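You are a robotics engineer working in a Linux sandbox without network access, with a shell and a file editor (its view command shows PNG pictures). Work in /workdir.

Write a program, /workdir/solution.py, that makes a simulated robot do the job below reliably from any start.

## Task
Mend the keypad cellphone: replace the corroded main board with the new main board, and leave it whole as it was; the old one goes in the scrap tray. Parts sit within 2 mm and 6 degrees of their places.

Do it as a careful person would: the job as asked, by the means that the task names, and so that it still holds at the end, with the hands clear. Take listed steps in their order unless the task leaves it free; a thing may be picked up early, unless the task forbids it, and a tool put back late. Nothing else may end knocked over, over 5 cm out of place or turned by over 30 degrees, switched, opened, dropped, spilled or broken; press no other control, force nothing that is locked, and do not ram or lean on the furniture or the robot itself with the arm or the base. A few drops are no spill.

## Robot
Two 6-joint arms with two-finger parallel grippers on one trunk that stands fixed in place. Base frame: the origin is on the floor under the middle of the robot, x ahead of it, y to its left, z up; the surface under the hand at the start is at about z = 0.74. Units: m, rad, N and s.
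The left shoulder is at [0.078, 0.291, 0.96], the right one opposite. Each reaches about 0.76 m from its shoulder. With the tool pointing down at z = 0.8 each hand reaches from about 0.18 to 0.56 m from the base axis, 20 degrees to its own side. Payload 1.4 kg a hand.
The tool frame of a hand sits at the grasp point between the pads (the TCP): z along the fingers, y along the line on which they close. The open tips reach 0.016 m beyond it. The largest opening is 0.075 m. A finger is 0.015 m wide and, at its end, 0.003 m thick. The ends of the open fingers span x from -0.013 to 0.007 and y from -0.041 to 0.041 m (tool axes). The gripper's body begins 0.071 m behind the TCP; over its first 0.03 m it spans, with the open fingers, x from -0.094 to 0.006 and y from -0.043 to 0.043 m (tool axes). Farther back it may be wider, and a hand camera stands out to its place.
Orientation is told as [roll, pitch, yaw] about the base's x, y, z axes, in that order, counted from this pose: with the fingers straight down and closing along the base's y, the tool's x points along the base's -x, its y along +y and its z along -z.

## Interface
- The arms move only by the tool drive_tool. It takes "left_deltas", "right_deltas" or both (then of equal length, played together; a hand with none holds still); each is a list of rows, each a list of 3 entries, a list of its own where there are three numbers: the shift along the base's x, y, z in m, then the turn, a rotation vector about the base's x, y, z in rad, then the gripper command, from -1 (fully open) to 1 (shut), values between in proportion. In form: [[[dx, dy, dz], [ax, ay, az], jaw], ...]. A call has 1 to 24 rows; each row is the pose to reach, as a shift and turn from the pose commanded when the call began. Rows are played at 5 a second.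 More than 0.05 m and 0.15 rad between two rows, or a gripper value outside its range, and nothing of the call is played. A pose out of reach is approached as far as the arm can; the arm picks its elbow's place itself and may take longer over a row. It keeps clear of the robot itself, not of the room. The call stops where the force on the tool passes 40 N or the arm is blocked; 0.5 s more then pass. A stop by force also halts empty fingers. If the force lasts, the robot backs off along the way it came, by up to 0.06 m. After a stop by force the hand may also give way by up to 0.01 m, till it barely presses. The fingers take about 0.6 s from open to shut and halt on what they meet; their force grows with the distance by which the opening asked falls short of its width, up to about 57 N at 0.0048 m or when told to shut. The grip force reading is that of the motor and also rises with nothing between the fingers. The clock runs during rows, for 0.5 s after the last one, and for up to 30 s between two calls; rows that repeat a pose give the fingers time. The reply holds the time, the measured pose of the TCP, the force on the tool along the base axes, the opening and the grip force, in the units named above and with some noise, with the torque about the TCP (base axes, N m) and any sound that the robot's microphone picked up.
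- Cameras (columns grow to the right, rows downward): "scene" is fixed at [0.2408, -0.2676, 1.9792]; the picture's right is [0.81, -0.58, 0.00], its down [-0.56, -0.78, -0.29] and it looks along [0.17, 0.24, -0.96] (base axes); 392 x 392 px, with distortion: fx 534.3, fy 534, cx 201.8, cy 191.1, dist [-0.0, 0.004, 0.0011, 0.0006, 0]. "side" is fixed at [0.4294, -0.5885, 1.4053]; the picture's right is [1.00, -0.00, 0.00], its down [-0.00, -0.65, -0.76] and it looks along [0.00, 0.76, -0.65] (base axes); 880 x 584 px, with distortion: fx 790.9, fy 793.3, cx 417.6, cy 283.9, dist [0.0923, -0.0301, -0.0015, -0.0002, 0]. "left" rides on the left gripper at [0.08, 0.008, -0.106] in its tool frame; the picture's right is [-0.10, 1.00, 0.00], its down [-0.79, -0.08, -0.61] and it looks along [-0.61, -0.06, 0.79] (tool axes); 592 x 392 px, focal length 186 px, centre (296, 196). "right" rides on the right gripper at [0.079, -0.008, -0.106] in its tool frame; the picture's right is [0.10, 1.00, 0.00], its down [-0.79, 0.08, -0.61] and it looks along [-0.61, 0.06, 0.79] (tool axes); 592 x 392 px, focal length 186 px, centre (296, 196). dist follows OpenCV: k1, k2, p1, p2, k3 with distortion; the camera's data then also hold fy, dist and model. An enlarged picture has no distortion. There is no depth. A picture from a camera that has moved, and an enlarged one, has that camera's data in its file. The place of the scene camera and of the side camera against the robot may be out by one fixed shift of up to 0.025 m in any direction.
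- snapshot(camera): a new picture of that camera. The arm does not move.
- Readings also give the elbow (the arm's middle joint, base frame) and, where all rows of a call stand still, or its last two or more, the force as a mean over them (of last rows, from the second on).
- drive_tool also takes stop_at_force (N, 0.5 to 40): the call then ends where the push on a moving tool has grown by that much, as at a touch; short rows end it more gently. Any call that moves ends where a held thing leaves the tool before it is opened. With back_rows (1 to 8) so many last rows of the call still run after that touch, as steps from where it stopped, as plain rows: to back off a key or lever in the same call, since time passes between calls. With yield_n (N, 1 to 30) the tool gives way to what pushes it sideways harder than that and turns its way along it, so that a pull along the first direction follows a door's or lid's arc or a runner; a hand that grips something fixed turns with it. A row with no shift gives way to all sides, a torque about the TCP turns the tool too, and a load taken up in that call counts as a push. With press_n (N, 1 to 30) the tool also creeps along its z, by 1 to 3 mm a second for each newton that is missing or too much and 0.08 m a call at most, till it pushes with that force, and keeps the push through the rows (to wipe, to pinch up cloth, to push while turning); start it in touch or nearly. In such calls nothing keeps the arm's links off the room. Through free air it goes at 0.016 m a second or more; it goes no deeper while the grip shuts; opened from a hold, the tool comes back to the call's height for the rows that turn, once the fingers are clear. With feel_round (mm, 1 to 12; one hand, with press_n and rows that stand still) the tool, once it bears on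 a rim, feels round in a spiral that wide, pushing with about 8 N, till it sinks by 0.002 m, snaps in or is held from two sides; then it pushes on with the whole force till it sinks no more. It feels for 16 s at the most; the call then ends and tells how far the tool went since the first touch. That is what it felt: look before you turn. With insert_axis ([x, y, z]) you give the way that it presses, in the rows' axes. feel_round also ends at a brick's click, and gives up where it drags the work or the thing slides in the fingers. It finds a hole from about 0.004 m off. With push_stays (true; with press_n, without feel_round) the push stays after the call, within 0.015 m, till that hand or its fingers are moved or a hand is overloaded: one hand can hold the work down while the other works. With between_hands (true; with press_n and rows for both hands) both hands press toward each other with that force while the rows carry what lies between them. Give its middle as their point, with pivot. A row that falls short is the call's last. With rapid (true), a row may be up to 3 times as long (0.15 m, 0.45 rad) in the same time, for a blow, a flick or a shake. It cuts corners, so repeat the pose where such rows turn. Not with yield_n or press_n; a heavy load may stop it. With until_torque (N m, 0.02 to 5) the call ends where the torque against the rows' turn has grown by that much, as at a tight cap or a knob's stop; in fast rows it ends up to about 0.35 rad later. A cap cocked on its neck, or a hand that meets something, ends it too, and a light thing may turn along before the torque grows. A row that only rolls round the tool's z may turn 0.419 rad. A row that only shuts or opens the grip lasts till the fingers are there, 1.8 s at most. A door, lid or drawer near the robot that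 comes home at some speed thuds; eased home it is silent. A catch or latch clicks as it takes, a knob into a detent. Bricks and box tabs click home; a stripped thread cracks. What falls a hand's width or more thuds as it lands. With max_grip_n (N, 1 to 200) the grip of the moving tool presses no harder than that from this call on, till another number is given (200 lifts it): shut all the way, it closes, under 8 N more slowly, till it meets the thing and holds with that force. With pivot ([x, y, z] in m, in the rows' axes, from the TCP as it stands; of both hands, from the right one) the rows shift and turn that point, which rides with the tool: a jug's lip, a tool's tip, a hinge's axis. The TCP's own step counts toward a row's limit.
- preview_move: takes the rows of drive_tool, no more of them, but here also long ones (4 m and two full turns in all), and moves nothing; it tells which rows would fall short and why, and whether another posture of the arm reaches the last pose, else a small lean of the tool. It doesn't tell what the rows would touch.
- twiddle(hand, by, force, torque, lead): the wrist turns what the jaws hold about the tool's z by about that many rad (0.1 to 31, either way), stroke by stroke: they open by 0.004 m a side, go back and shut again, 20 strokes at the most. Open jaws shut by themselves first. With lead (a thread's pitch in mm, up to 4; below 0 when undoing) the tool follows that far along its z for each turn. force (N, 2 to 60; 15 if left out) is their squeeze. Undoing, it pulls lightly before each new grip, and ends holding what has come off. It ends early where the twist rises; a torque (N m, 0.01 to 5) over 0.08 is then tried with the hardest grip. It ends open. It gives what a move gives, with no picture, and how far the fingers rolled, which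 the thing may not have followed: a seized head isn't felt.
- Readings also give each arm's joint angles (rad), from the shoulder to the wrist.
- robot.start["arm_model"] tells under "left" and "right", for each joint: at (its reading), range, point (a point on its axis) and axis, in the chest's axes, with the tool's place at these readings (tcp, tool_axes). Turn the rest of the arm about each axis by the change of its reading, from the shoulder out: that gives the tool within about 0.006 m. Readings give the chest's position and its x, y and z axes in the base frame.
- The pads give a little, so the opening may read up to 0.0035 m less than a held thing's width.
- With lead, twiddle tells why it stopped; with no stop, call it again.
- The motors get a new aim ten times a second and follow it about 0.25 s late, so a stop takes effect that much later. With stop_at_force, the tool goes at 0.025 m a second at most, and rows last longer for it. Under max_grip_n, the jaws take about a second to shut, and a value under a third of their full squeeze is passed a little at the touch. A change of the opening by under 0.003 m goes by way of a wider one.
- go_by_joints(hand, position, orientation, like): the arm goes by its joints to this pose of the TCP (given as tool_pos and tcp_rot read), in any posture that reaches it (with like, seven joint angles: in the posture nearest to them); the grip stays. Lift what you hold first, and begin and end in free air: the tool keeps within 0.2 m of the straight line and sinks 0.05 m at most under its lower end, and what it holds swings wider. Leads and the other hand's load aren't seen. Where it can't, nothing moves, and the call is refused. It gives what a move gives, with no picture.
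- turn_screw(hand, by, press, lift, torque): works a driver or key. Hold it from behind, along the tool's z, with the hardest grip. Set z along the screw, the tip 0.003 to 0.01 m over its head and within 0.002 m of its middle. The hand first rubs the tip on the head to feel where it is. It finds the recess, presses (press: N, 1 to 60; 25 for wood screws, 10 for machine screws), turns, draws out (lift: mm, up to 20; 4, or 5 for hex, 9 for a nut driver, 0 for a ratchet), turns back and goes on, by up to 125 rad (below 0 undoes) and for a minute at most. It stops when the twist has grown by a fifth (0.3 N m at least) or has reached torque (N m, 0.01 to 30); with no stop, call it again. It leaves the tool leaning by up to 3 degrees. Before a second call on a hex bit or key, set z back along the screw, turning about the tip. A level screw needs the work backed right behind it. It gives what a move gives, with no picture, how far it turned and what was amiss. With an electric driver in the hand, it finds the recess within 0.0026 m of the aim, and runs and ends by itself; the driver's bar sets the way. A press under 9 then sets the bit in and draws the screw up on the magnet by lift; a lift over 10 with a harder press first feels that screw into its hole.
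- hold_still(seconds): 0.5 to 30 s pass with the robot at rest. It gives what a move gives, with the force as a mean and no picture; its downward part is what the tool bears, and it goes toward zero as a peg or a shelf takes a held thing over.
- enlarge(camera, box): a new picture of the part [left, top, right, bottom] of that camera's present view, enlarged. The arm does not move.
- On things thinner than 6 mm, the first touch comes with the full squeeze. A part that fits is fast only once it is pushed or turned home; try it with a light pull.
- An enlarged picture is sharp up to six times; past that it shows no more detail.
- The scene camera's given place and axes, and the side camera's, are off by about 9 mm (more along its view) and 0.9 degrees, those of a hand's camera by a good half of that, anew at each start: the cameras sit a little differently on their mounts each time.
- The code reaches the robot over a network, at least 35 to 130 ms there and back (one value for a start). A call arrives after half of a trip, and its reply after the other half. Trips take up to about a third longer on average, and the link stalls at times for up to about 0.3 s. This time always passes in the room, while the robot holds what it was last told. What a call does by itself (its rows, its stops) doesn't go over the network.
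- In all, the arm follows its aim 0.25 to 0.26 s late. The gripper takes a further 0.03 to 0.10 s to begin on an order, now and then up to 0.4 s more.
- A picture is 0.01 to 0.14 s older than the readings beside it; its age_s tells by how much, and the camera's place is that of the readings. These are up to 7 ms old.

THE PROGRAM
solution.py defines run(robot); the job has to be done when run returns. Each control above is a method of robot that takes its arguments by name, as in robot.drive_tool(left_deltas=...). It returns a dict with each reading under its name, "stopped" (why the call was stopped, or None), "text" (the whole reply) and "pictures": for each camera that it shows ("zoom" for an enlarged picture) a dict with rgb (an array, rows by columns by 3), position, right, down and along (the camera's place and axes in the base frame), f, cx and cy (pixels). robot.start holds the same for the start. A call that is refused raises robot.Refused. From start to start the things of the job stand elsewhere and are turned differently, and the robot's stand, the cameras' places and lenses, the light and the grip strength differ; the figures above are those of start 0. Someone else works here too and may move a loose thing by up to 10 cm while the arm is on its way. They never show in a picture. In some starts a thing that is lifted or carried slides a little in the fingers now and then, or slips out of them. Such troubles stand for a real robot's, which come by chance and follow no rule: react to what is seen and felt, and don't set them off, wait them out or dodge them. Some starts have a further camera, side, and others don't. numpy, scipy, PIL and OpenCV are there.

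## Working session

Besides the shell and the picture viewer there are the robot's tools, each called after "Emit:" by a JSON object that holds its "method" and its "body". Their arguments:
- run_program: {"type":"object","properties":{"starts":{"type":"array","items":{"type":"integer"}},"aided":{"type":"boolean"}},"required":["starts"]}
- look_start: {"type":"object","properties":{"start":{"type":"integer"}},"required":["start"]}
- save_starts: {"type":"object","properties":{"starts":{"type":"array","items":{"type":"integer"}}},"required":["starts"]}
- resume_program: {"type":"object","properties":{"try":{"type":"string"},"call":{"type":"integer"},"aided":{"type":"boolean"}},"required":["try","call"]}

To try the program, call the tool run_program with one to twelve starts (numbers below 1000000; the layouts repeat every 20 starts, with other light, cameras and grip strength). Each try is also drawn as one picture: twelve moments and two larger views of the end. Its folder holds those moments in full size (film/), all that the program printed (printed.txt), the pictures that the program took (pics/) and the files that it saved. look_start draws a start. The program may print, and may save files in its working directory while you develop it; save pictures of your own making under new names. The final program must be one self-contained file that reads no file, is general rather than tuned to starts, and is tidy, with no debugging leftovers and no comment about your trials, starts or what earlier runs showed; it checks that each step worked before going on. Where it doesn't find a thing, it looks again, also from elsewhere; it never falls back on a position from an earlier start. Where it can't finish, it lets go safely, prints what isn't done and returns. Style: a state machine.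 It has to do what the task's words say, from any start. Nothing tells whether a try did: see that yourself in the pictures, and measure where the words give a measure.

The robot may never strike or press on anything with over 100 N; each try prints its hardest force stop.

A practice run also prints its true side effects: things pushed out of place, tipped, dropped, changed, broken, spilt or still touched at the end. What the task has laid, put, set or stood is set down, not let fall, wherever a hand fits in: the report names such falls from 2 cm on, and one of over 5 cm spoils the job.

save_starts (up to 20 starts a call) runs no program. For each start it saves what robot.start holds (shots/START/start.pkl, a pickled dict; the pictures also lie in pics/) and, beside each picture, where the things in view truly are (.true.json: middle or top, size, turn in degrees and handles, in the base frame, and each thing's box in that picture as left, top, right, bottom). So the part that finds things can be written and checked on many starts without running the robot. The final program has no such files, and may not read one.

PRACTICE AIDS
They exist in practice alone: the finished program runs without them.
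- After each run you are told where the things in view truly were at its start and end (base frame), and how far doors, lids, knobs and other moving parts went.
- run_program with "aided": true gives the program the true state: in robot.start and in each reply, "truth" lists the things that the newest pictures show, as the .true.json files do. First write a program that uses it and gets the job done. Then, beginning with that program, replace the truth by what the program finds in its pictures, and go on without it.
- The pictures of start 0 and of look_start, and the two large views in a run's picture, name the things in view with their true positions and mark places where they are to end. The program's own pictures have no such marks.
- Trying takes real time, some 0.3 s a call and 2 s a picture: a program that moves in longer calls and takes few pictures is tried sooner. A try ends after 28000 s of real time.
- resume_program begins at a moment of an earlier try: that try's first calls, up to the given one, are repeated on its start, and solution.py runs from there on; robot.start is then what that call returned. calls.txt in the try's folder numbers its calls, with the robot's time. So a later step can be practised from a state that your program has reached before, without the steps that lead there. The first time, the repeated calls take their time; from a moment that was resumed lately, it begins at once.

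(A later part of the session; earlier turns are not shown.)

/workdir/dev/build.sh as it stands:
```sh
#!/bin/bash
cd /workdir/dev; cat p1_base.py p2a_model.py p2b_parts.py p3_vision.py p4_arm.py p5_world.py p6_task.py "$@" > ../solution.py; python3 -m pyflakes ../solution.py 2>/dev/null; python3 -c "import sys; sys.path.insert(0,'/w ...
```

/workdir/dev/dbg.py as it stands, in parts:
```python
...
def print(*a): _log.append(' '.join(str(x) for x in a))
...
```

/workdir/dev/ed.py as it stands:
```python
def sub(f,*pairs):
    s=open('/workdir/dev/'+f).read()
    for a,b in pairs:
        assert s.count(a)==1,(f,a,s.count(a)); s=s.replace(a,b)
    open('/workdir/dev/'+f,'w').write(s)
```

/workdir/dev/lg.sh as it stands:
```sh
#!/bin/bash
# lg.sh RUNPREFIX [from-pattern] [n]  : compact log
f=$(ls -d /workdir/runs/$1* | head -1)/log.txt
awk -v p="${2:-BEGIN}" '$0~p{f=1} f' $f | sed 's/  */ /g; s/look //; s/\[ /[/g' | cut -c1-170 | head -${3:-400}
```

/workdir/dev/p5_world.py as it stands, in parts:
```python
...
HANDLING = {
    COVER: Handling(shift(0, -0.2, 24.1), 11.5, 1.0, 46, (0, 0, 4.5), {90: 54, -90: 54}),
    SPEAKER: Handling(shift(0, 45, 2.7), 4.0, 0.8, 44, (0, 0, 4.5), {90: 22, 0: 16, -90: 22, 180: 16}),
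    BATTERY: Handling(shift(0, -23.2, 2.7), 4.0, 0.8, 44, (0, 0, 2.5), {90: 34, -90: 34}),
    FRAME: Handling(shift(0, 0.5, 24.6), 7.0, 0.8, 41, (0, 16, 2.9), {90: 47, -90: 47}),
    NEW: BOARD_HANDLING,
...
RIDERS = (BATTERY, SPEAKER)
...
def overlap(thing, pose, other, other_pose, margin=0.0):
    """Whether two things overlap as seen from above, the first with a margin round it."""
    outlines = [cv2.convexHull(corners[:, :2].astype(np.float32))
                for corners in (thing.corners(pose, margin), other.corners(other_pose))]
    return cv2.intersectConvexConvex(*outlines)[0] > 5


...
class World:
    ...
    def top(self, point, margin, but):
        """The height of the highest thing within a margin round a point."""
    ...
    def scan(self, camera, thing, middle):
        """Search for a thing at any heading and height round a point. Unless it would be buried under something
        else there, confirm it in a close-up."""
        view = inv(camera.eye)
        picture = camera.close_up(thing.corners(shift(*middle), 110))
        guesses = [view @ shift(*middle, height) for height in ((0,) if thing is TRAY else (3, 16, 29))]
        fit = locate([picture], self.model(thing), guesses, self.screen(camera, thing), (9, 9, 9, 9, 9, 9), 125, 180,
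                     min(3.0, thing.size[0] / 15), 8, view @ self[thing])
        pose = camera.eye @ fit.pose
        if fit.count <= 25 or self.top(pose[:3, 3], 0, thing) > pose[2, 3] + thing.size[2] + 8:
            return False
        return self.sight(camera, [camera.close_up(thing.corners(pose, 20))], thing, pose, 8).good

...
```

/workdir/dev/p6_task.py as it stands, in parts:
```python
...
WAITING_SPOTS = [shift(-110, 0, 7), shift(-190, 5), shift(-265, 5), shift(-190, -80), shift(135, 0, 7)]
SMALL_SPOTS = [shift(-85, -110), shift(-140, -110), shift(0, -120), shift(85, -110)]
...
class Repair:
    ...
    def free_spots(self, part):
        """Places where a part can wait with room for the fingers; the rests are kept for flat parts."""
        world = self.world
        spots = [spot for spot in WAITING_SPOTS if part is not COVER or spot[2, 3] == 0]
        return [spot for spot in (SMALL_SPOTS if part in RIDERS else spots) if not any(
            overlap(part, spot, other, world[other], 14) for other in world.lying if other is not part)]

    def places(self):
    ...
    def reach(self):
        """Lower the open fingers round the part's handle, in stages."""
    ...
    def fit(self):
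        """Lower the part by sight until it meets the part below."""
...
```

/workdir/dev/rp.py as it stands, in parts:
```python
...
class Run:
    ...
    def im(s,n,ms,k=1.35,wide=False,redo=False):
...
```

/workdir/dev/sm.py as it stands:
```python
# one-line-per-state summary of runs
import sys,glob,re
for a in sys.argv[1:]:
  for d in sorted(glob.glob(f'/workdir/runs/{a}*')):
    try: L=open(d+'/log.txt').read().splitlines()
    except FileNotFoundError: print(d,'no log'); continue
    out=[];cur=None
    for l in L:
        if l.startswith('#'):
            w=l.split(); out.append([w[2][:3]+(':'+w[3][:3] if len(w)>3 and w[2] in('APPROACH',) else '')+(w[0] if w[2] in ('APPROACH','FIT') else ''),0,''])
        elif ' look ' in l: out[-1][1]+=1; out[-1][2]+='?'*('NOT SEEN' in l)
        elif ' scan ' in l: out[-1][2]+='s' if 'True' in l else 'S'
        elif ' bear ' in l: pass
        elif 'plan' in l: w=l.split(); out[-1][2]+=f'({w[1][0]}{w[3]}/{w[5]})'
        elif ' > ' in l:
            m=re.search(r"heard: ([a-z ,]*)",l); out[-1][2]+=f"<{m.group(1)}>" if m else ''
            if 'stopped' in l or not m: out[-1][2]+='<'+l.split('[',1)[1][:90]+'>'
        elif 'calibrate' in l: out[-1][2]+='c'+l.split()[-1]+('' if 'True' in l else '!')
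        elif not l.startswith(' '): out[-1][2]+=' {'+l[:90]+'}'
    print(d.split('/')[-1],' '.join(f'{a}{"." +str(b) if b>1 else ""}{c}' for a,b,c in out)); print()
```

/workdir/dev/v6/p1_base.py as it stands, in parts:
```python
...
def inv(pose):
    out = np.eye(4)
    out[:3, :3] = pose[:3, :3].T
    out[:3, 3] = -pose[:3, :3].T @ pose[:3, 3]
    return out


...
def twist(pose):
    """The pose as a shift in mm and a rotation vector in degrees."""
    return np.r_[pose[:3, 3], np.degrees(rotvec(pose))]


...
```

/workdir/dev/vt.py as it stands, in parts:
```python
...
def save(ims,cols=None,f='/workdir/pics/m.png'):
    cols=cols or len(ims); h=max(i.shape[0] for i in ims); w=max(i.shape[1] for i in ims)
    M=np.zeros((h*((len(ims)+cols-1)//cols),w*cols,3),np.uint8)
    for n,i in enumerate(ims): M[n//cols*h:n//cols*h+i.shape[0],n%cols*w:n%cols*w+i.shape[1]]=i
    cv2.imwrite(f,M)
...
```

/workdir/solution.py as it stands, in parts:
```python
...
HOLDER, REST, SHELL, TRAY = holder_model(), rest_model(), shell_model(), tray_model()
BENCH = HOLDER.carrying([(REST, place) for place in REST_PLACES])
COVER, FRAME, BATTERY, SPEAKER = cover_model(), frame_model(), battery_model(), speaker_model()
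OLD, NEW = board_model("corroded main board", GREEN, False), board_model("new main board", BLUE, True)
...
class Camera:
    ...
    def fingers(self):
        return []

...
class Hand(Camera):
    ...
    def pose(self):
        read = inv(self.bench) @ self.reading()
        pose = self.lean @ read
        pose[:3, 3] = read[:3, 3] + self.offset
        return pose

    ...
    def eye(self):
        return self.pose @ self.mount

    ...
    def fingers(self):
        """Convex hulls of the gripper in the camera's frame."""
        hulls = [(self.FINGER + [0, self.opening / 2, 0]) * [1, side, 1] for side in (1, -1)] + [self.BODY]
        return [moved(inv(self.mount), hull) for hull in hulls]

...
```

```bash
cd /workdir/dev; python3 sm.py '031*62' '031*56' '031*67' '031*53' | cut -c1-3000
```

```text
031_start62 BEGss APP:cov#10(l90/0)c0.93/105 REA.3 GRI CAR.2<pop> SET REL APP:fra#49(l90/3) REA.3 GRI CAR.2<pop> SET REL APP:old#90(r90/51)c0.89/99 REA.4 GRI CAR {SLIP [67.4  8.1 62.7]} {carry: the corroded main board slipped out of the fingers} REC SEE?s APP:old#129(l180/9)?Ss APP:old#142(l0/48) REA.6 GRI CAR.2 SET REL APP:old#200(l90/0) DRA SEE?s APP:old#221(l90/0) DRA SEE?s APP:old#240(l90/0) DRA SEE?s APP:old#259(l90/0) DRA SEE?s APP:old#278(l90/0) DRA SEE?s APP:old#297(l90/0) DRA SEE?s APP:old#316(l90/0) DRA SEE?s APP:old#333(l90/0) DRA SEE?s APP:old#351(l90/0) DRA SEE?s APP:old#369(l90/0) DRA SEE?s APP:old#388(l90/0) DRA SEE?s APP:old#407(l90/0) DRA SEE?s APP:old#426(l90/0) DRA SEE?s APP:old#444(l90/0) DRA SEE?s APP:old#463(l90/0) DRA SEE?s APP:old#483(l90/0) DRA SEE?s APP:old#502(l90/0) DRA SEE?s APP:old#522(l90/0) DRA SEE?s APP:old#541(l90/0) DRA SEE?s APP:old#560(l90/0) DRA SEE?s APP:old#579(l90/0) DRA SEE?s APP:old#598(l90/0) DRA SEE?s APP:old#616(l90/0) DRA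 SEE?s APP:old#635(l90/0) DRA SEE?s APP:old#654(l90/0) DRA SEE?s APP:old#673(l90/0) DRA SEE?s APP:old#692(l90/0) DRA SEE?s APP:old#711(l90/0) DRA SEE?s APP:old#730(l90/0) DRA SEE?s APP:old#749(l90/0) DRA SEE?s APP:old#767(l90/0) DRA SEE?s APP:old#786(l90/0) DRA SEE?s APP:old#805(l90/0) DRA SEE?s APP:old#824(l90/0) DRA SEE?s APP:old#842(l90/0) DRA SEE?s APP:old#861(l90/0) DRA SEE?s APP:old#880(l90/0) DRA SEE?s GIV {Not in place: corroded main board, new main board, inner frame, battery, loudspeaker, back}

031_start56 BEGss APP:cov#10(l90/0)c0.96/109 REA.4 GRI CAR.2<pop> SET REL APP:fra#53(l90/0) REA.3 GRI CAR.2<pop> SET REL APP:old#91(r90/51)c0.89/99 REA.3 GRI CAR {SLIP [222.5  12.1  67.5]} {carry: the corroded main board slipped out of the fingers} REC SEE?s APP:old#129(r90/51)s APP:old#136(r90/48) REA.10 {reach: the fingers don't get round the corroded main board} REC APP:old#203(r90/51) REA.4 GRI CAR.3sSSS {carry: the scrap tray isn't under the hand} REC SEE?s INSss APP:new#262(l0/24) APP:new#266(l0/21) REA.3 {reach: the new main board has moved under the fingers} REC APP:new#287(l0/21) REA.5 GRI? CAR.2? {carry: the left hand can't reach so far} REC SEE APP:new#335(l90/0) REA.3 GRI CAR.3 FIT#357.6 SET PRE REL APP:new#377(l90/0) APP:fra#380(l90/0) REA.3 GRI CAR.3 FIT#414.4 SET.3 PRE<snap> REL APP:fra#433(l90/0) APP:cov#438(l90/0) REA.3 GRI CAR.3 FIT#472.4 SET.2 PRE<snap> REL APP:cov#490(l90/0) FINss {The phone has its new main board and is closed; the corroded board is in the scrap tray.}

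031_start67 BEGss APP:cov#10(l90/0)c0.95/105 REA.3 GRI CAR.2<pop> SET REL APP:fra#47(l90/0) REA.4 GRI CAR<pop> {SLIP [-78.3  14.6  65.8]} {carry: the inner frame slipped out of the fingers} REC SEE?s APP:fra#81(l90/0)s REA.4 GRI CAR.2 SET REL APP:old#130(r90/36)c0.93/106 REA.3 GRI CAR {SLIP [178.8  11.   64.3]} {carry: the corroded main board slipped out of the fingers} REC SEE?s APP:old#164(r90/36) REA.3 GRI? CAR.3SSS {carry: the scrap tray isn't under the hand} REC SEE INSss APP:new#233(r90/27) REA.3 GRI CAR.3 FIT#262.6 SET PRE REL APP:new#282(l90/0) APP:fra#286(l90/0) REA.3 GRI CAR.3 FIT#320.4 SET.2<snap> PRE REL APP:fra#338(l90/0) APP:cov#341(l90/0) REA.3 GRI CAR.2 {carry: the battery isn't in its seat} REC SEE APP:fra#386(l90/0) APP:cov#390(l90/0) REA.3 GRI CAR.3 FIT#422.4 SET.3 PRE<snap> REL APP:cov#442(l90/0) FINss {The phone has its new main board and is closed; the corroded board is in the scrap tray.}

031_start53 BEGss APP:cov#10(l90/0)c0.87/100 REA.3 GRI CAR<pop> {SLIP [-85.9   2.6  68.7]} {carry: the back cover slipped out of the fingers} REC SEE?s APP:cov#40(l90/0) REA.8 {reach: the fingers don't get round the back cover} REC APP:cov#91(l90/0) APP:cov#95(l90/0) REA.4 GRI CAR.2 SET REL APP:fra#140(l90/0) REA.4 GRI CAR.2<pop> SET REL APP:old#182(r90/48)c0.89/102 REA.3 GRI CAR {SLIP [99.1 10.  67.2]} {carry: the corroded main board slipped out of the fingers} REC SEE?s APP:old#217(r90/45) REA.3 GRI CAR.2SSS {carry: the scrap tray isn't under the hand} REC SEE INSss APP:new#283(l0/27) REA.4 GRI CAR.4 FIT#323.8 SET.7 PRE REL APP:new#359(l90/0) APP:fra#363(l90/0) REA.4 GRI CAR.3 FIT#400.4 SET.4<snap> PRE REL APP:fra#422(l90/0) APP:cov#425(l90/0) REA.3 GRI CAR.4 FIT#460.3 SET.5 PRE<snap> REL APP:cov#481(l90/0) FINss {The phone has its new main board and is closed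; the corroded board is in the scrap tray.}
```

```bash
cd /workdir/dev; ./lg.sh 031_start62 "SLIP" 60; echo; ./lg.sh 031_start56 "#262 " 50
```

```text
SLIP [67.4 8.1 62.7]
carry: the corroded main board slipped out of the fingers
#122 t=150 RECOVER old scrap
#125 t=153 SEEK old scrap
 #127 old b0.71/164 p0.05/4 [66.9 1.9 0. 0. 0. -2.8] tool [-1. 17.1 62.9] lag 6 Fz -0.4 NOT SEEN
 #129 scan right old True 0.65/51 [43.3 -10.4 4.2 2.5 -1.9 -179.9]
#129 t=153 APPROACH old scrap
 plan left yaw 180 pitch 9 room [0.25, 0.71] 12 2.5
 #134 old b0.72/165 p0.45/30 [43.3 -10.4 4.2 2.5 -1.9 -179.9] tool [1.2 15.5 38.6] lag -1 Fz 0.0 NOT SEEN
 #136 scan left old False 0.56/52 [43.3 -10.4 4.2 2.5 -1.9 -179.9]
 #142 scan left old True 0.91/142 [46.6 -2.1 10.3 0.1 32.9 0. ]
#142 t=186 APPROACH old scrap
 plan left yaw 0 pitch 48 room [0.23, 0.46] 12 0.0
 #146 old b0.79/176 p0.90/49 [46.8 -3.1 11.8 0.1 32.9 1. ] tool [-19.4 20.2 31.2] lag -2 Fz 1.0 
#146 t=208 REACH old clear
 #151 old b0.99/279 p0.73/109 [47.3 -2.8 11. -0.1 32.7 -0.1] tool [-3.3 18.3 17.8] lag 0 Fz -1.5 
 #155 old b0.91/260 p0.72/99 [47.4 -3.2 10.9 0.2 32.6 0.3] tool [0.4 16. 9.2] lag 2 Fz -1.2 
 #158 old b0.80/252 p0.75/93 [53.1 -8.8 5.4 1. 31.8 1.7] tool [-6. 23.6 7.7] lag 2 Fz -0.9 
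 #164 old b0.84/241 p0.69/93 [54. -8.9 4.7 1. 31.8 1.7] tool [-2.4 20.9 7.9] lag -3 Fz 1.2 
 #170 old b0.79/234 p0.76/100 [47.8 -2.8 10.6 -0.1 32.6 -0.2] tool [10.8 13.2 6.6] lag -5 Fz 1.3 
 #175 old b0.86/254 p0.70/96 [46.2 -4.3 11.4 0. 33.6 0. ] tool [1.9 17.8 6.3] lag -4 Fz 0.9 
#175 t=229 GRIP old clear
 #179 old b0.93/251 p0.75/98 [51.1 -9.7 6.7 1.2 33.1 2.2] tool [-0.9 24.4 7.4] lag -5 Fz -0.1 
#179 t=232 CARRY old clear
 #184 old b0.79/176 p0.83/103 [44.9 -2.6 38.5 -1.1 0.2 0.7] tool [4.8 18.1 6.3] lag 6 Fz -3.6 
 #186 old b0.00/0 p0.83/102 [-265.4 4. 41.3 -0.2 0.3 0.2] tool [4.7 18.3 6.4] lag 5 Fz -1.4 
#186 t=242 SET_DOWN old clear
#197 t=252 RELEASE old clear
#200 t=256 APPROACH old scrap
 plan left yaw 90 pitch 0 room [0.88] 12 0.0
 #205 old b0.00/0 p0.83/119 [-263.8 8.1 -6.3 0.4 1.3 -0. ] tool [1.3 16.5 39.4] lag -2 Fz 1.3 
#205 t=280 DRAG old drag
#218 t=297 SEEK old drag
 #219 old b0.00/0 p0.15/25 [-286.2 8.1 -6.3 0.4 1.3 -0. ] tool [6. 22.6 39. ] lag 4 Fz -0.8 NOT SEEN
 #221 scan left old True 0.76/130 [-265.2 8.8 -6. 0.2 2.5 0. ]
#221 t=297 APPROACH old scrap
 plan left yaw 90 pitch 0 room [0.88] 12 0.0
 #223 old b0.00/0 p0.84/144 [-264.9 7.8 -6.1 0.4 2.1 0. ] tool [-1.2 19.7 36.9] lag 2 Fz -1.4 
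#223 t=302 DRAG old drag
#237 t=319 SEEK old drag
 #238 old b0.00/0 p0.49/76 [-264.9 -14.6 -6.1 0.4 2.1 0. ] tool [2.1 38.6 41.5] lag 3 Fz -0.1 NOT SEEN
 #240 scan left old True 0.88/137 [-265.2 9.2 -5.9 0.5 1.6 0.2]
#240 t=319 APPROACH old scrap
 plan left yaw 90 pitch 0 room [0.89] 12 0.0
 #242 old b0.00/0 p0.84/143 [-265.6 8.3 -6.1 0.3 1.9 0.2] tool [-0.5 20.5 36.6] lag 1 Fz 0.7 
#242 t=323 DRAG old drag
#256 t=344 SEEK old drag
 #257 old b0.00/0 p0.03/4 [-288. -7.4 -6.1 0.3 1.9 0.2] tool [14.6 33.3 42.5] lag 3 Fz -0.1 NOT SEEN
 #259 scan left old True 0.88/173 [-265.2 9.3 -6.1 0.4 2.1 0. ]
#259 t=344 APPROACH old scrap
 plan left yaw 90 pitch 0 room [0.89] 12 0.0
 #261 old b0.00/0 p0.84/144 [-264.8 7.9 -6.4 0.3 2. -0.1] tool [-0.6 20.7 36.7] lag 1 Fz 0.2 
#261 t=348 DRAG old drag
#275 t=366 SEEK old drag
 #276 old b0.00/0 p0.16/28 [-287.2 7.9 -6.4 0.3 2. -0.1] tool [11.6 22.8 43.4] lag 2 Fz -0.2 NOT SEEN
 #278 scan left old True 0.74/127 [-266. 8.6 -6.2 0.3 2.3 0.1]
#278 t=366 APPROACH old scrap
 plan left yaw 90 pitch 0 room [0.88] 12 0.0
 #280 old b0.00/0 p0.84/144 [-265.6 7.8 -6.3 0.4 2. 0.1] tool [-1.3 19.6 35.3] lag 2 Fz 1.0 
#280 t=371 DRAG old drag

 #262 scan scene old True 0.92/130 [274.4 -7.8 3.4 -0.1 0.3 -9.3]
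#262 t=290 APPROACH new fit
 plan left yaw 0 pitch 24 room [0.26, 0.92] 12 0.0
 #266 new b1.00/54 p0.89/217 [125. -13.4 13.3 -2.2 -0.6 -3.2] tool [7.7 31.7 30.1] lag -2 Fz 0.0 
#266 t=301 APPROACH new fit
 plan left yaw 0 pitch 21 room [0.26, 0.86] 12 0.0
 #271 new b1.00/78 p0.88/216 [125.6 -12.8 13.6 -2. -0.5 -3.1] tool [0.3 15.8 36.7] lag 6 Fz -0.5 
#271 t=307 REACH new fit
 #276 new b1.00/78 p0.86/196 [124.6 -11.8 12.3 -2.2 -0.6 -3. ] tool [2. 17.7 18.1] lag -1 Fz 0.7 
 #280 new b0.98/78 p0.77/156 [124.2 -11.4 12.4 -2.2 -0.3 -3. ] tool [0.3 17.3 7.5] lag -1 Fz 0.9 
 #284 new b0.95/79 p0.81/160 [125. -13. 12.5 -1.8 -18.3 -2.8] tool [1.4 19.5 2.8] lag -0 Fz 2.0 
reach: the new main board has moved under the fingers
#284 t=317 RECOVER new fit
#287 t=321 APPROACH new fit
 plan left yaw 0 pitch 21 room [0.25, 0.86] 12 0.0
 #290 new b1.00/80 p0.89/218 [125.8 -11.7 12.8 -2. -0.5 -2.9] tool [-1.2 16.2 39.2] lag 5 Fz 1.0 
#290 t=323 REACH new fit
 #295 new b1.00/78 p0.86/189 [124.3 -8.7 11.9 -2.1 -0.5 -2.6] tool [1.4 14.1 15.2] lag 0 Fz -0.2 
 #298 new b0.97/76 p0.86/188 [124.6 -8.9 12.6 -2.1 -0.5 -2.6] tool [0.4 18.7 14.5] lag 0 Fz -0.4 
 #301 new b0.92/79 p0.76/154 [124.7 -8.3 13.3 -2.1 -0.6 -2.7] tool [-0.8 18.3 7.4] lag 0 Fz -0.6 
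 #305 new b0.95/80 p0.81/163 [124.7 -8.9 12.6 -2.1 -0.4 -2.8] tool [-0.2 19.3 5.8] lag -2 Fz -0.1 
 #308 new b0.91/76 p0.79/159 [125. -9.9 12.6 -2.2 -0.4 -2.9] tool [-0.5 19.5 4.7] lag -2 Fz 0.2 
#308 t=337 GRIP new fit
 #312 new b0.93/82 p0.14/25 [125. -9.9 12.6 -2.2 -0.4 -2.9] tool [-3.5 28.6 -0.9] lag -2 Fz 1.5 NOT SEEN
 inject ('new', 'fit') after 141 mm
#312 t=341 CARRY new fit
 #316 new b0.91/78 p0.12/22 [124.3 -9.9 37.9 -0.2 0.3 -3. ] tool [-3.5 28.6 -0.9] lag 8 Fz -2.1 NOT SEEN
 #318 new b0.91/78 p0.78/138 [120.9 1. 33.5 0.8 -17.9 -2.9] tool [1.5 17.9 2.8] lag 8 Fz -2.1 
carry: the left hand can't reach so far
#318 t=345 RECOVER new fit
#334 t=366 SEEK new fit
 #335 new b0.00/0 p0.85/207 [-267.5 7.7 -4. 1.4 3.2 0.4] tool [-1.4 16.9 60.9] lag 3 Fz -0.8 
#335 t=366 APPROACH new fit
 plan left yaw 90 pitch 0 room [0.77, 0.48] 12 2.5
 #338 new b0.00/0 p0.87/193 [-270. 11. -6.2 1.8 3.4 0.6] tool [0.1 16.3 40.2] lag 1 Fz 1.1 
#338 t=371 REACH new fit
 #341 new b0.00/0 p0.82/178 [-267.6 10.5 -6.1 2.1 2.7 0.3] tool [-1.4 18.8 17.7] lag -0 Fz 1.7 
 #343 new b0.00/0 p0.82/189 [-267.2 9.6 -5.5 1.5 2.3 0.3] tool [-0.1 18.9 9.1] lag -1 Fz 1.4 
 #346 new b0.00/0 p0.78/164 [-268.1 9.5 -5.7 1.8 2.7 0.5] tool [1.3 17.9 4.5] lag 1 Fz -1.0 
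#346 t=378 GRIP new fit
 #349 new b0.00/0 p0.92/154 [-265.9 9.6 -6. 2. 4.7 -0.3] tool [-0.4 18.9 3. ] lag 1 Fz 1.1 
#349 t=381 CARRY new fit
 #351 new b0.00/0 p0.93/169 [-266.4 7.8 38.3 -1.1 -0.1 0.2] tool [-0.3 19.1 2.7] lag 3 Fz -3.8 
 #355 new b0.89/293 p0.89/162 [-65.4 -5.4 44.5 -1.2 -0.6 0.1] tool [-0.3 19.1 2.7] lag 1 Fz 0.4 
 #355 below []
 #357 new b0.85/133 p0.87/146 [-2.6 1. 15.9 0.3 -0.3 -0. ] tool [-0.2 19.1 2.6] lag 0 Fz 1.2 
#357 t=390 FIT new fit
 #359 new b0.82/132 p0.88/148 [-2.4 -0.1 12.5 0.1 0. -0.1] tool [-0.3 19.1 2.6] lag -0 Fz 1.1 
 #361 new b0.83/146 p0.91/153 [-1.3 0.1 9.4 -0. 0.3 -0.1] tool [-0.3 19.1 2.6] lag 0 Fz -0.8 
 #363 new b0.81/139 p0.92/154 [0.5 0.2 7.8 0. 0.4 -0.1] tool [-0.3 19.1 2.6] lag -0 Fz 0.3 
```

```bash
cd /workdir/dev; cat z1.py; cat p2b_parts.py; cat rp.py
```

```text
import pickle,time
for f in 'p1_base p2a_model p2b_parts p3_vision p4_arm p5_world p6_task'.split(): exec(open(f'/workdir/dev/{f}.py').read())
class R: start=pickle.load(open('/workdir/shots/0/start.pkl','rb'))
for c in [(432,80),(503,151),(361,151),(503,80),(467,186),(467,115),(467,45),(397,115)]:
    s=Repair(R); w=s.world; out=[]; t=time.time()
    for h in s.hands: h.bench=shift(*c,748)@turn(Z,-45)
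    for part,pur in ((COVER,'clear'),(FRAME,'clear'),(OLD,'scrap'),(NEW,'fit'),(FRAME,'fit'),(COVER,'fit')):
        s.part,s.purpose=part,pur
        try: s.plan_move()
        except Trouble as e: out.append('FAIL'); continue
        out.append(f"{s.purpose[:2]} {s.hand.name[0]}{s.yaw}/{tilt(s.grasp@DOWN):.0f} {s.room(s.hand,w[part]@s.grasp):.2f},{s.room(s.hand,s.place@s.grasp):.2f} @{s.place[0,3]:.0f},{s.place[1,3]:.0f}")
        w[part]=s.place
    print(c,' | '.join(out),f'{time.time()-t:.0f}s')


PINS = ((17.5, 53.0), (-17.5, 53.0), (0.0, -55.0))
REST_PLACES = np.array([(x, y, 0.0) for x in (-110, 135) for y in (35, -35)])


def holder_model():
    """The holder with the front shell in it, and the mat that it stands on."""
    model = Model("phone holder", (100, 170, 24), 4.0)
    model.solid(rectangle(100.2, 170.4, corner=7.5), 0, 8.6, DARK, foot=DARK)
    bracket = np.array([[-27.9, 50.6], [-27.9, 64], [27.9, 64], [27.9, 50.6],
                        [31.6, 50.6], [31.6, 73.8], [-31.6, 73.8], [-31.6, 50.6]])
    for end in (1, -1):
        model.patch(end * bracket, 20.7, LIGHT, step=3)
        model.hide(rectangle(63.2, 9.8, y=end * 68.9), 0, 20.7)
    model.hide(rectangle(54, 126), 0, 24)
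    model.path(np.array([[330, -100], [330, 115], [-330, 115], [-330, -100]]), 0, ORANGE, step=12)
    return model


def rest_model():
    model = Model("rest", (27, 7.5, 8), 4.0)
    model.solid(rectangle(27, 7.5), 0, 8, DARK, foot=DARK)
    return model


def shell_model():
    """What shows of the front shell while it is empty."""
    model = Model("front shell", (54, 126, 24), 3.0)
    model.patch(rectangle(38, 45, y=24.5), 24.1, LIGHT)
    model.patch(rectangle(40, 48, y=-26), 24.1, LIGHT)
    return model


def cover_model():
    model = Model("back cover", (54, 126, 15), 3.0)
    model.solid(rectangle(54, 126, corner=6.7), 0, 15, ORANGE, 0.5, ORANGE)
    for groove in -44.5 + 5.5 * np.arange(4):
        model.path(np.array([[17, groove + 0.9], [-17, groove + 0.9]]), 15, -ORANGE, step=7)
        model.path(np.array([[-17, groove - 0.9], [17, groove - 0.9]]), 15, -ORANGE, step=7)
    model.patch(rectangle(18.2, 15.2, y=30.1), 15, -ORANGE, step=2)
    return model


def frame_model():
    model = Model("inner frame", (47, 119, 11), 3.0)
    model.solid(rectangle(47, 119), 0, 2.7, LIGHT, 0.3)
    for side in (1, -1):
        model.hide(rectangle(9.5, 24, side * 18.75, 18), 0, 8.7)
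    for x, y in PINS:
        model.patch(oval(5.1, 5.1, x, y, 8), 2.7, DARK)
    for contact in (-4, 0, 4):
        model.patch(rectangle(2.2, 4.8, contact, -1.4), 2.7, ORANGE, step=1.2)
    return model


def battery_model():
    model = Model("battery", (34, 50, 7), 3.0)
    model.solid(rectangle(34, 50, corner=1.5), 0, 7.1, LIGHT, 0.5)
    model.patch(rectangle(31, 9.4, y=18.9), 7.1, DARK, step=2)
    model.patch(rectangle(31, 4.7, y=-21.5), 7.1, RED, step=2)
    return model


def speaker_model():
    model = Model("loudspeaker", (22, 16, 8), 1.2)
    model.solid(rectangle(21.85, 15.9, corner=2), 0, 8, DARK, 0.85)
    model.patch(oval(16.85, 12.1, sides=52), 8.1, LIGHT)
    return model


def board_model(name, colour, clean):
    model = Model(name, (45, 117, 8), 3.0)
    model.solid(rectangle(45, 117), 0, 1.3, colour, 0.1, colour)
    for x, y in PINS:
        model.patch(oval(5.1, 5.1, x, y, 8), 1.3, -colour)
    if clean:
        for side in (1, -1):
            model.patch(rectangle(15.2, 21.7, side * 8.9, -18.8), 1.3, LIGHT)
        model.patch(rectangle(18, 9, y=-40), 1.3, -colour)
    model.patch(rectangle(26.2, 20.2, y=18), 8, LIGHT, step=2 if clean else 4)
    model.hide(rectangle(26, 20, y=18), 0, 8)
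    return model


def tray_model():
    model = Model("scrap tray", (100, 165, 25), 4.0)
    model.patch(rectangle(100, 165, corner=8), 25, RED, Model.TOP, 1.0)
    model.patch(rectangle(100, 165, corner=8), 0, RED, Model.FOOT, 1.0)
    for side in (1, -1):
        model.hide(rectangle(3, 165, x=side * 48.5), 0, 25)
        model.hide(rectangle(100, 3, y=side * 81), 0, 25)
    return model


def finger_model(opening):
    """The outline of the fingertips as the hand's camera sees it, in the tool's frame."""
    model = Model("fingers", (20, 20, 20), 1.0)
    for side in (1, -1):
        def at(x, y, z):
            return x, side * (opening / 2 + y), z
        model.edge(at(4.7, 0, 16), at(-4.7, 0, 14.9), -side * Y, DARK)
        model.edge(at(-4.7, 0, 14.9), at(-16, 0, 1.6), -side * Y, DARK, step=1.5)
        model.edge(at(4.7, 0.3, 16), at(4.7, 2.4, 16), Z, DARK, step=0.3)
        model.edge(at(5, 3.1, 15), at(5.3, 7.7, -10), side * Y, DARK, step=1.5)
        model.edge(at(5.3, 9, -14), at(5.3, 15.8, -30), side * Y, DARK, step=1.5)
    return model


HOLDER, REST, SHELL, TRAY = holder_model(), rest_model(), shell_model(), tray_model()
BENCH = HOLDER.carrying([(REST, place) for place in REST_PLACES])
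COVER, FRAME, BATTERY, SPEAKER = cover_model(), frame_model(), battery_model(), speaker_model()
OLD, NEW = board_model("corroded main board", GREEN, False), board_model("new main board", BLUE, True)
# replay helpers: R=Run(n); R.show([(call,'old'),...])
from vt import *
import pickle
FULL=FRAME.carrying([(BATTERY,np.array([0,-23.2,2.7])),(SPEAKER,np.array([0,45,2.7]))])
MOD=dict(bench=BENCH,reg=BENCH,cover=COVER,frame=FULL,bare=FRAME,old=OLD,new=NEW,tray=TRAY,bat=BATTERY,spk=SPEAKER)
class Run:
    def __init__(s,n):
        s.d=rd(n); s.rec=pickle.load(open(s.d+'/rec.pkl','rb'))
        s.files=[f[:-4] for f in sorted(glob.glob(s.d+'/pics/*.png'),key=lambda f:int(os.path.basename(f).split('_')[0])) if '/000_' not in f]
    def get(s,n,m): return [r for r in s.rec if r['n']==n and r['model']==m][-1]
    def pics(s,r): return [Picture(shot(s.files[q]),g) for q,g in r['pics']]
    def screen(s,r,M=MOD): return Screen(r['hulls'],[(p,M[m]) for p,m in r['things']])
    def again(s,r,M=MOD): return locate(s.pics(r),M[r['model']],r['guesses'],s.screen(r,M),*r['args'])
    def im(s,n,ms,k=1.35,wide=False,redo=False):
        im=None
        for m in ms.split():
            r=s.get(n,m); p=sorted(s.pics(r),key=lambda p:p.f*(1 if wide else -1))[0]
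            pose=r['pose']
            if redo: f=s.again(r); pose=f.pose; print(n,m,round(f.support,2),f.count)
            a=draw(p,[(MOD[m],pose)],s.screen(r),k)
            if im is None: im=a; base=draw(p,[],None,k)
            else: d=(a!=base).any(2); im[d]=a[d]
        cv2.putText(im,f'#{n}',(4,16),0,.5,(0,255,255),1); return im
if __name__=='__main__':
    R=Run(int(sys.argv[1]) if sys.argv[1].isdigit() else sys.argv[1])
    save([R.im(int(a.split(':')[0]),a.split(':')[1].replace(',',' '),float(os.environ.get('K',1.35)),'w' in a.split(':')[2:],'r' in a.split(':')[2:]) for a in sys.argv[2:]],int(os.environ.get('C',2)))
```

View /workdir/start0/pics/000_side.png

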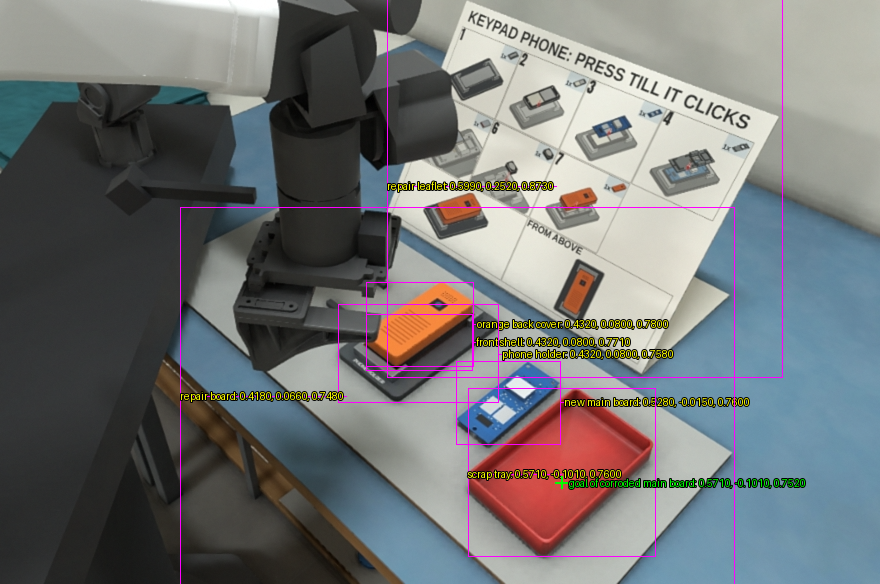

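```bash
cd /workdir; ls shots; cat shots/0/pics/000_scene.true.json | head -c 3500
```

```text
0
1
10
11
12
13
14
15
16
17
18
19
2
3
4
5
6
7
8
9
{"time_s": 0.0, "things": [{"name": "new main board", "centre": [0.528, -0.015, 0.76], "size": [0.045, 0.117, 0.008], "yaw": -45.0, "tilt": 0, "foot_top_z": [0.756, 0.764], "box": [223, 169, 242, 218]}, {"name": "front shell", "centre": [0.432, 0.08, 0.771], "size": [0.054, 0.126, 0.013], "yaw": -45.0, "tilt": 0, "foot_top_z": [0.764, 0.777], "box": [159, 162, 189, 210]}, {"name": "orange back cover", "centre": [0.432, 0.08, 0.78], "size": [0.054, 0.126, 0.015], "yaw": -45.0, "tilt": 0, "foot_top_z": [0.772, 0.787], "box": [158, 154, 189, 209]}, {"name": "scrap", "top": [0.571, -0.101, 0.752], "size": [0.094, 0.159], "yaw": 133.0}, {"name": "phone holder", "centre": [0.432, 0.08, 0.758], "size": [0.1, 0.17, 0.021], "yaw": -45.0, "tilt": 0, "foot_top_z": [0.748, 0.769], "box": [147, 149, 200, 220]}, {"name": "repair board", "centre": [0.418, 0.066, 0.748], "size": [0.66, 0.27, 0.016], "yaw": -45.0, "tilt": 0, "foot_top_z": [0.74, 0.756], "box": [34, 122, 315, 272]}, {"name": "scrap tray", "centre": [0.571, -0.101, 0.76], "size": [0.1, 0.165, 0.025], "yaw": 133.0, "tilt": 0, "foot_top_z": [0.748, 0.773], "box": [240, 174, 293, 249]}, {"name": "repair leaflet", "centre": [0.599, 0.252, 0.873], "size": [0.42, 0.193, 0.265], "yaw": -45.0, "tilt": 0, "foot_top_z": [0.74, 1.005], "box": [94, 2, 292, 144]}]}
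```

```bash
cd /workdir/dev; cat > /tmp/e.py <<'EOF'
from ed import sub
sub('p5_world.py',('''        if fit.count <= 25 or self.top(pose[:3, 3], 0, thing) > pose[2, 3] + thing.size[2] + 8:
            return False
''','''        buried = thing is not TRAY and self.top(pose[:3, 3], 0, thing) > pose[2, 3] + thing.size[2] + 8
        if fit.count <= 25 or buried:
            return False
'''))
sub('p6_task.py',('''        """Places where a part can wait with room for the fingers; the rests are kept for flat parts."""
        world = self.world
        spots = [spot for spot in WAITING_SPOTS if part is not COVER or spot[2, 3] == 0]
        return [spot for spot in (SMALL_SPOTS if part in RIDERS else spots) if not any(
            overlap(part, spot, other, world[other], 14) for other in world.lying if other is not part)]
''','''        """Places where a part can wait with room for the fingers. The rests are kept for flat parts, and the
        corroded board may go back into the phone, which both hands reach."""
        world = self.world
        spots = [spot for spot in WAITING_SPOTS if part is not COVER or spot[2, 3] == 0]
        if part is OLD:
            spots.insert(0, HANDLING[OLD].seat)
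        return [spot for spot in (SMALL_SPOTS if part in RIDERS else spots) if not any(
            overlap(part, spot, other, world[other], 14) for other in world.lying if other not in (part, BENCH))]
'''))
EOF
PYTHONPATH=. python3 /tmp/e.py; ./build.sh dbg.py inj.py; python3 -c "import ast;ast.parse(open('../solution.py').read())"; python3 - <<'EOF'
import re
for f in 'p1_base p2a_model p2b_parts p3_vision p4_arm p5_world p6_task'.split(): exec(open(f'/workdir/dev/{f}.py').read())
for s in SMALL_SPOTS: print(overlap(BATTERY,s,BENCH,np.eye(4),14))
EOF
./lg.sh 031_start67 "#341 " 30
```

```text
False
False
True
False
 #341 muster [] ['0.99/128', '0.91/85'] 
#341 t=344 APPROACH cover fit
 plan left yaw 90 pitch 0 room [0.77, 0.46] 12 0.0
 #345 cover b0.78/152 p0.90/171 [-188.2 6.3 0.1 0. 0.4 0.2] tool [1.6 4. 41.2] lag -1 Fz 2.7 
#345 t=349 REACH cover fit
 #350 cover b0.80/115 p0.89/170 [-189.3 6.9 0. -0.3 0. -0.3] tool [-0.5 2.1 21.8] lag 0 Fz -0.9 
 #353 cover b0.81/102 p1.00/190 [-189.1 7. -0.2 -0.1 -0.2 -0.3] tool [1. -0.5 10.9] lag -2 Fz 0.9 
 #356 cover b0.85/102 p1.00/190 [-189.2 6.9 -0.1 -0.1 -0.2 -0.2] tool [0.5 -0.6 3.9] lag -1 Fz 1.5 
#356 t=357 GRIP cover fit
 #362 cover b0.82/106 p1.00/159 [-189.3 7. 0.1 -0.2 -0.1 -0.4] tool [-0.1 -1. 4.5] lag 2 Fz -0.4 
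#362 t=361 CARRY cover fit
 #365 cover b0.64/141 p0.99/158 [-189.8 6.3 44.7 0. 0.5 -0.1] tool [-0. -0.9 4.5] lag 3 Fz -1.1 
 #368 cover b0.74/154 p0.99/158 [-69.3 0.1 48.3 0.2 -0.6 0.4] tool [-0.1 -0.8 4.4] lag 1 Fz -0.1 
carry: the battery isn't in its seat
#370 t=368 RECOVER cover fit
#384 t=385 SEEK cover fit
 #386 cover b0.74/178 p0.90/171 [-187.7 6.7 0.1 0.1 0.4 -0.7] tool [-0.2 0.1 58.3] lag 3 Fz -0.9 
#386 t=385 APPROACH frame fit
 plan left yaw 90 pitch 0 room [0.46] 12 -0.0
 #389 frame b0.78/226 p0.92/315 [0.2 -0. 0.2 0.4 -0.9 -0.1] tool [-0.2 12.7 35.3] lag -1 Fz -0.5 
 #390 muster [] ['0.99/128', '0.91/85'] 
#390 t=390 APPROACH cover fit
 plan left yaw 90 pitch 0 room [0.79, 0.45] 12 0.0
 #394 cover b0.77/144 p0.90/170 [-188. 6.6 0.2 -0.1 0.4 -0.6] tool [2.1 0.9 39.6] lag 0 Fz 1.3 
#394 t=395 REACH cover fit
 #398 cover b0.75/105 p0.96/182 [-187.8 6.7 -0. 0.1 0.1 -0.6] tool [-0.4 1. 23. ] lag 0 Fz 2.0 
 #401 cover b0.80/97 p0.99/189 [-187.8 6.9 -0.2 0.1 0.1 -0.7] tool [-0.4 0.8 8.7] lag 0 Fz 2.3 
 #406 cover b0.79/94 p0.99/185 [-187.9 6.9 -0. 0.1 0.1 -0.7] tool [-0.4 0.8 4.4] lag 1 Fz 0.1 
#406 t=404 GRIP cover fit
 #411 cover b0.75/102 p0.98/159 [-188.5 6.9 0. 0.1 0. -0.7] tool [-0. 0.7 5.7] lag 2 Fz -0.4 
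```

```bash
cd /workdir/dev; cat vt.py | head -40; python3 - <<'EOF'
from rp import *
R=Run('031_start67')
for r in R.rec:
    if 368<=r['n']<=371: print(r['n'],r['model'],round(r['support'],2),r['count'],twist(inv(r['guesses'][0])@r['pose']).round(1))
save([R.im(370,'bat',1.3),R.im(369,'frame',1.3)],2)
EOF
```

```text
import json,glob,os,sys
for f in ['p1_base','p2a_model','p2b_parts','p3_vision','p4_arm']: exec(open(f'/workdir/dev/{f}.py').read())
np.set_printoptions(precision=2,suppress=True,linewidth=200)
def shot(f):
    p=json.load(open(f+'.json')); p['rgb']=cv2.imread(f+'.png')[:,:,::-1].copy(); return p
def rd(run): return glob.glob(f'/workdir/runs/{run:03d}_*' if isinstance(run,int) else f'/workdir/runs/{run}')[0]
def rp(run,n): return glob.glob(rd(run)+f'/pics/{n:03d}_*.png')[0][:-4]
def pic(run,n,g=None): return Picture(shot(rp(run,n)),g)
def draw(p,items,screen=None,k=2):
    im=cv2.resize(np.clip(p.rgb,0,255).astype(np.uint8)[:,:,::-1],None,fx=k,fy=k,interpolation=cv2.INTER_CUBIC).copy()
    for model,pose in items:
        sc=screen or Screen()
        sc=Screen(sc.hulls,[t for t in sc.things if t[1] is not model])
        idx,pts,t,a=outline_of(model,pose,sc)
        i2,nr,noise,_=measure([p],model,pose,sc,0.8)
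        ok=set(i2[np.abs(misses(model,pose,i2,nr)[1])<1.5*noise]) if len(i2) else set()
        for i,q in zip(idx,p.project(pts)):
            if abs(q).max()<5000: cv2.circle(im,tuple(int(v) for v in np.round(((q+.5)*k-.5)*16)),20,(0,255,0) if i in ok else (255,0,255),-1,cv2.LINE_AA,4)
    return im
def rect(p,pose,z,x0,x1,y0,y1,k=6,grid=10):
    xs,ys=np.meshgrid(np.arange(x0,x1,1/k),np.arange(y1,y0,-1/k))
    px=p.project(moved(pose,np.stack([xs,ys,0*xs+z],-1)))
    im=np.clip(p.sample(px),0,255).astype(np.uint8)[:,:,::-1].copy()
    ov=im.copy()
    for x in range(int(np.ceil(x0/grid)*grid),int(x1),grid):
        cv2.line(ov,(int((x-x0)*k),0),(int((x-x0)*k),im.shape[0]),(0,255,255),1); cv2.putText(im,str(x),(int((x-x0)*k)+2,12),0,.4,(0,255,255));cv2.putText(ov,str(x),(int((x-x0)*k)+2,12),0,.4,(0,255,255))
    for y in range(int(np.ceil(y0/grid)*grid),int(y1),grid):
        cv2.line(ov,(0,int((y1-y)*k)),(im.shape[1],int((y1-y)*k)),(0,255,255),1); cv2.putText(im,str(y),(2,int((y1-y)*k)-2),0,.4,(0,255,255));cv2.putText(ov,str(y),(2,int((y1-y)*k)-2),0,.4,(0,255,255))
    return cv2.addWeighted(im,.65,ov,.35,0)
def save(ims,cols=None,f='/workdir/pics/m.png'):
    cols=cols or len(ims); h=max(i.shape[0] for i in ims); w=max(i.shape[1] for i in ims)
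    M=np.zeros((h*((len(ims)+cols-1)//cols),w*cols,3),np.uint8)
    for n,i in enumerate(ims): M[n//cols*h:n//cols*h+i.shape[0],n%cols*w:n%cols*w+i.shape[1]]=i
    cv2.imwrite(f,M)
def H(x,y): return shift(x,y,748)@turn(Z,-45)
368 bench 0.74 154 [ 1.   2.   0.1  0.2  0.1 -0.1]
368 bench 0.75 155 [ 1.   2.   3.6  0.2  0.1 -0.1]
368 reg 0.74 154 [ 1.   2.   0.1  0.2  0.1 -0.1]
368 cover 0.99 158 [ 0.1 -0.1  0.1 -0.1 -0.3  0. ]
369 frame 0.95 137 [-0.7  0.6 -0.6  0.2  0.3  0.2]
370 bat 0.83 92 [-1.3 -0.7  2.1 -2.3 -2.  -1.1]
```

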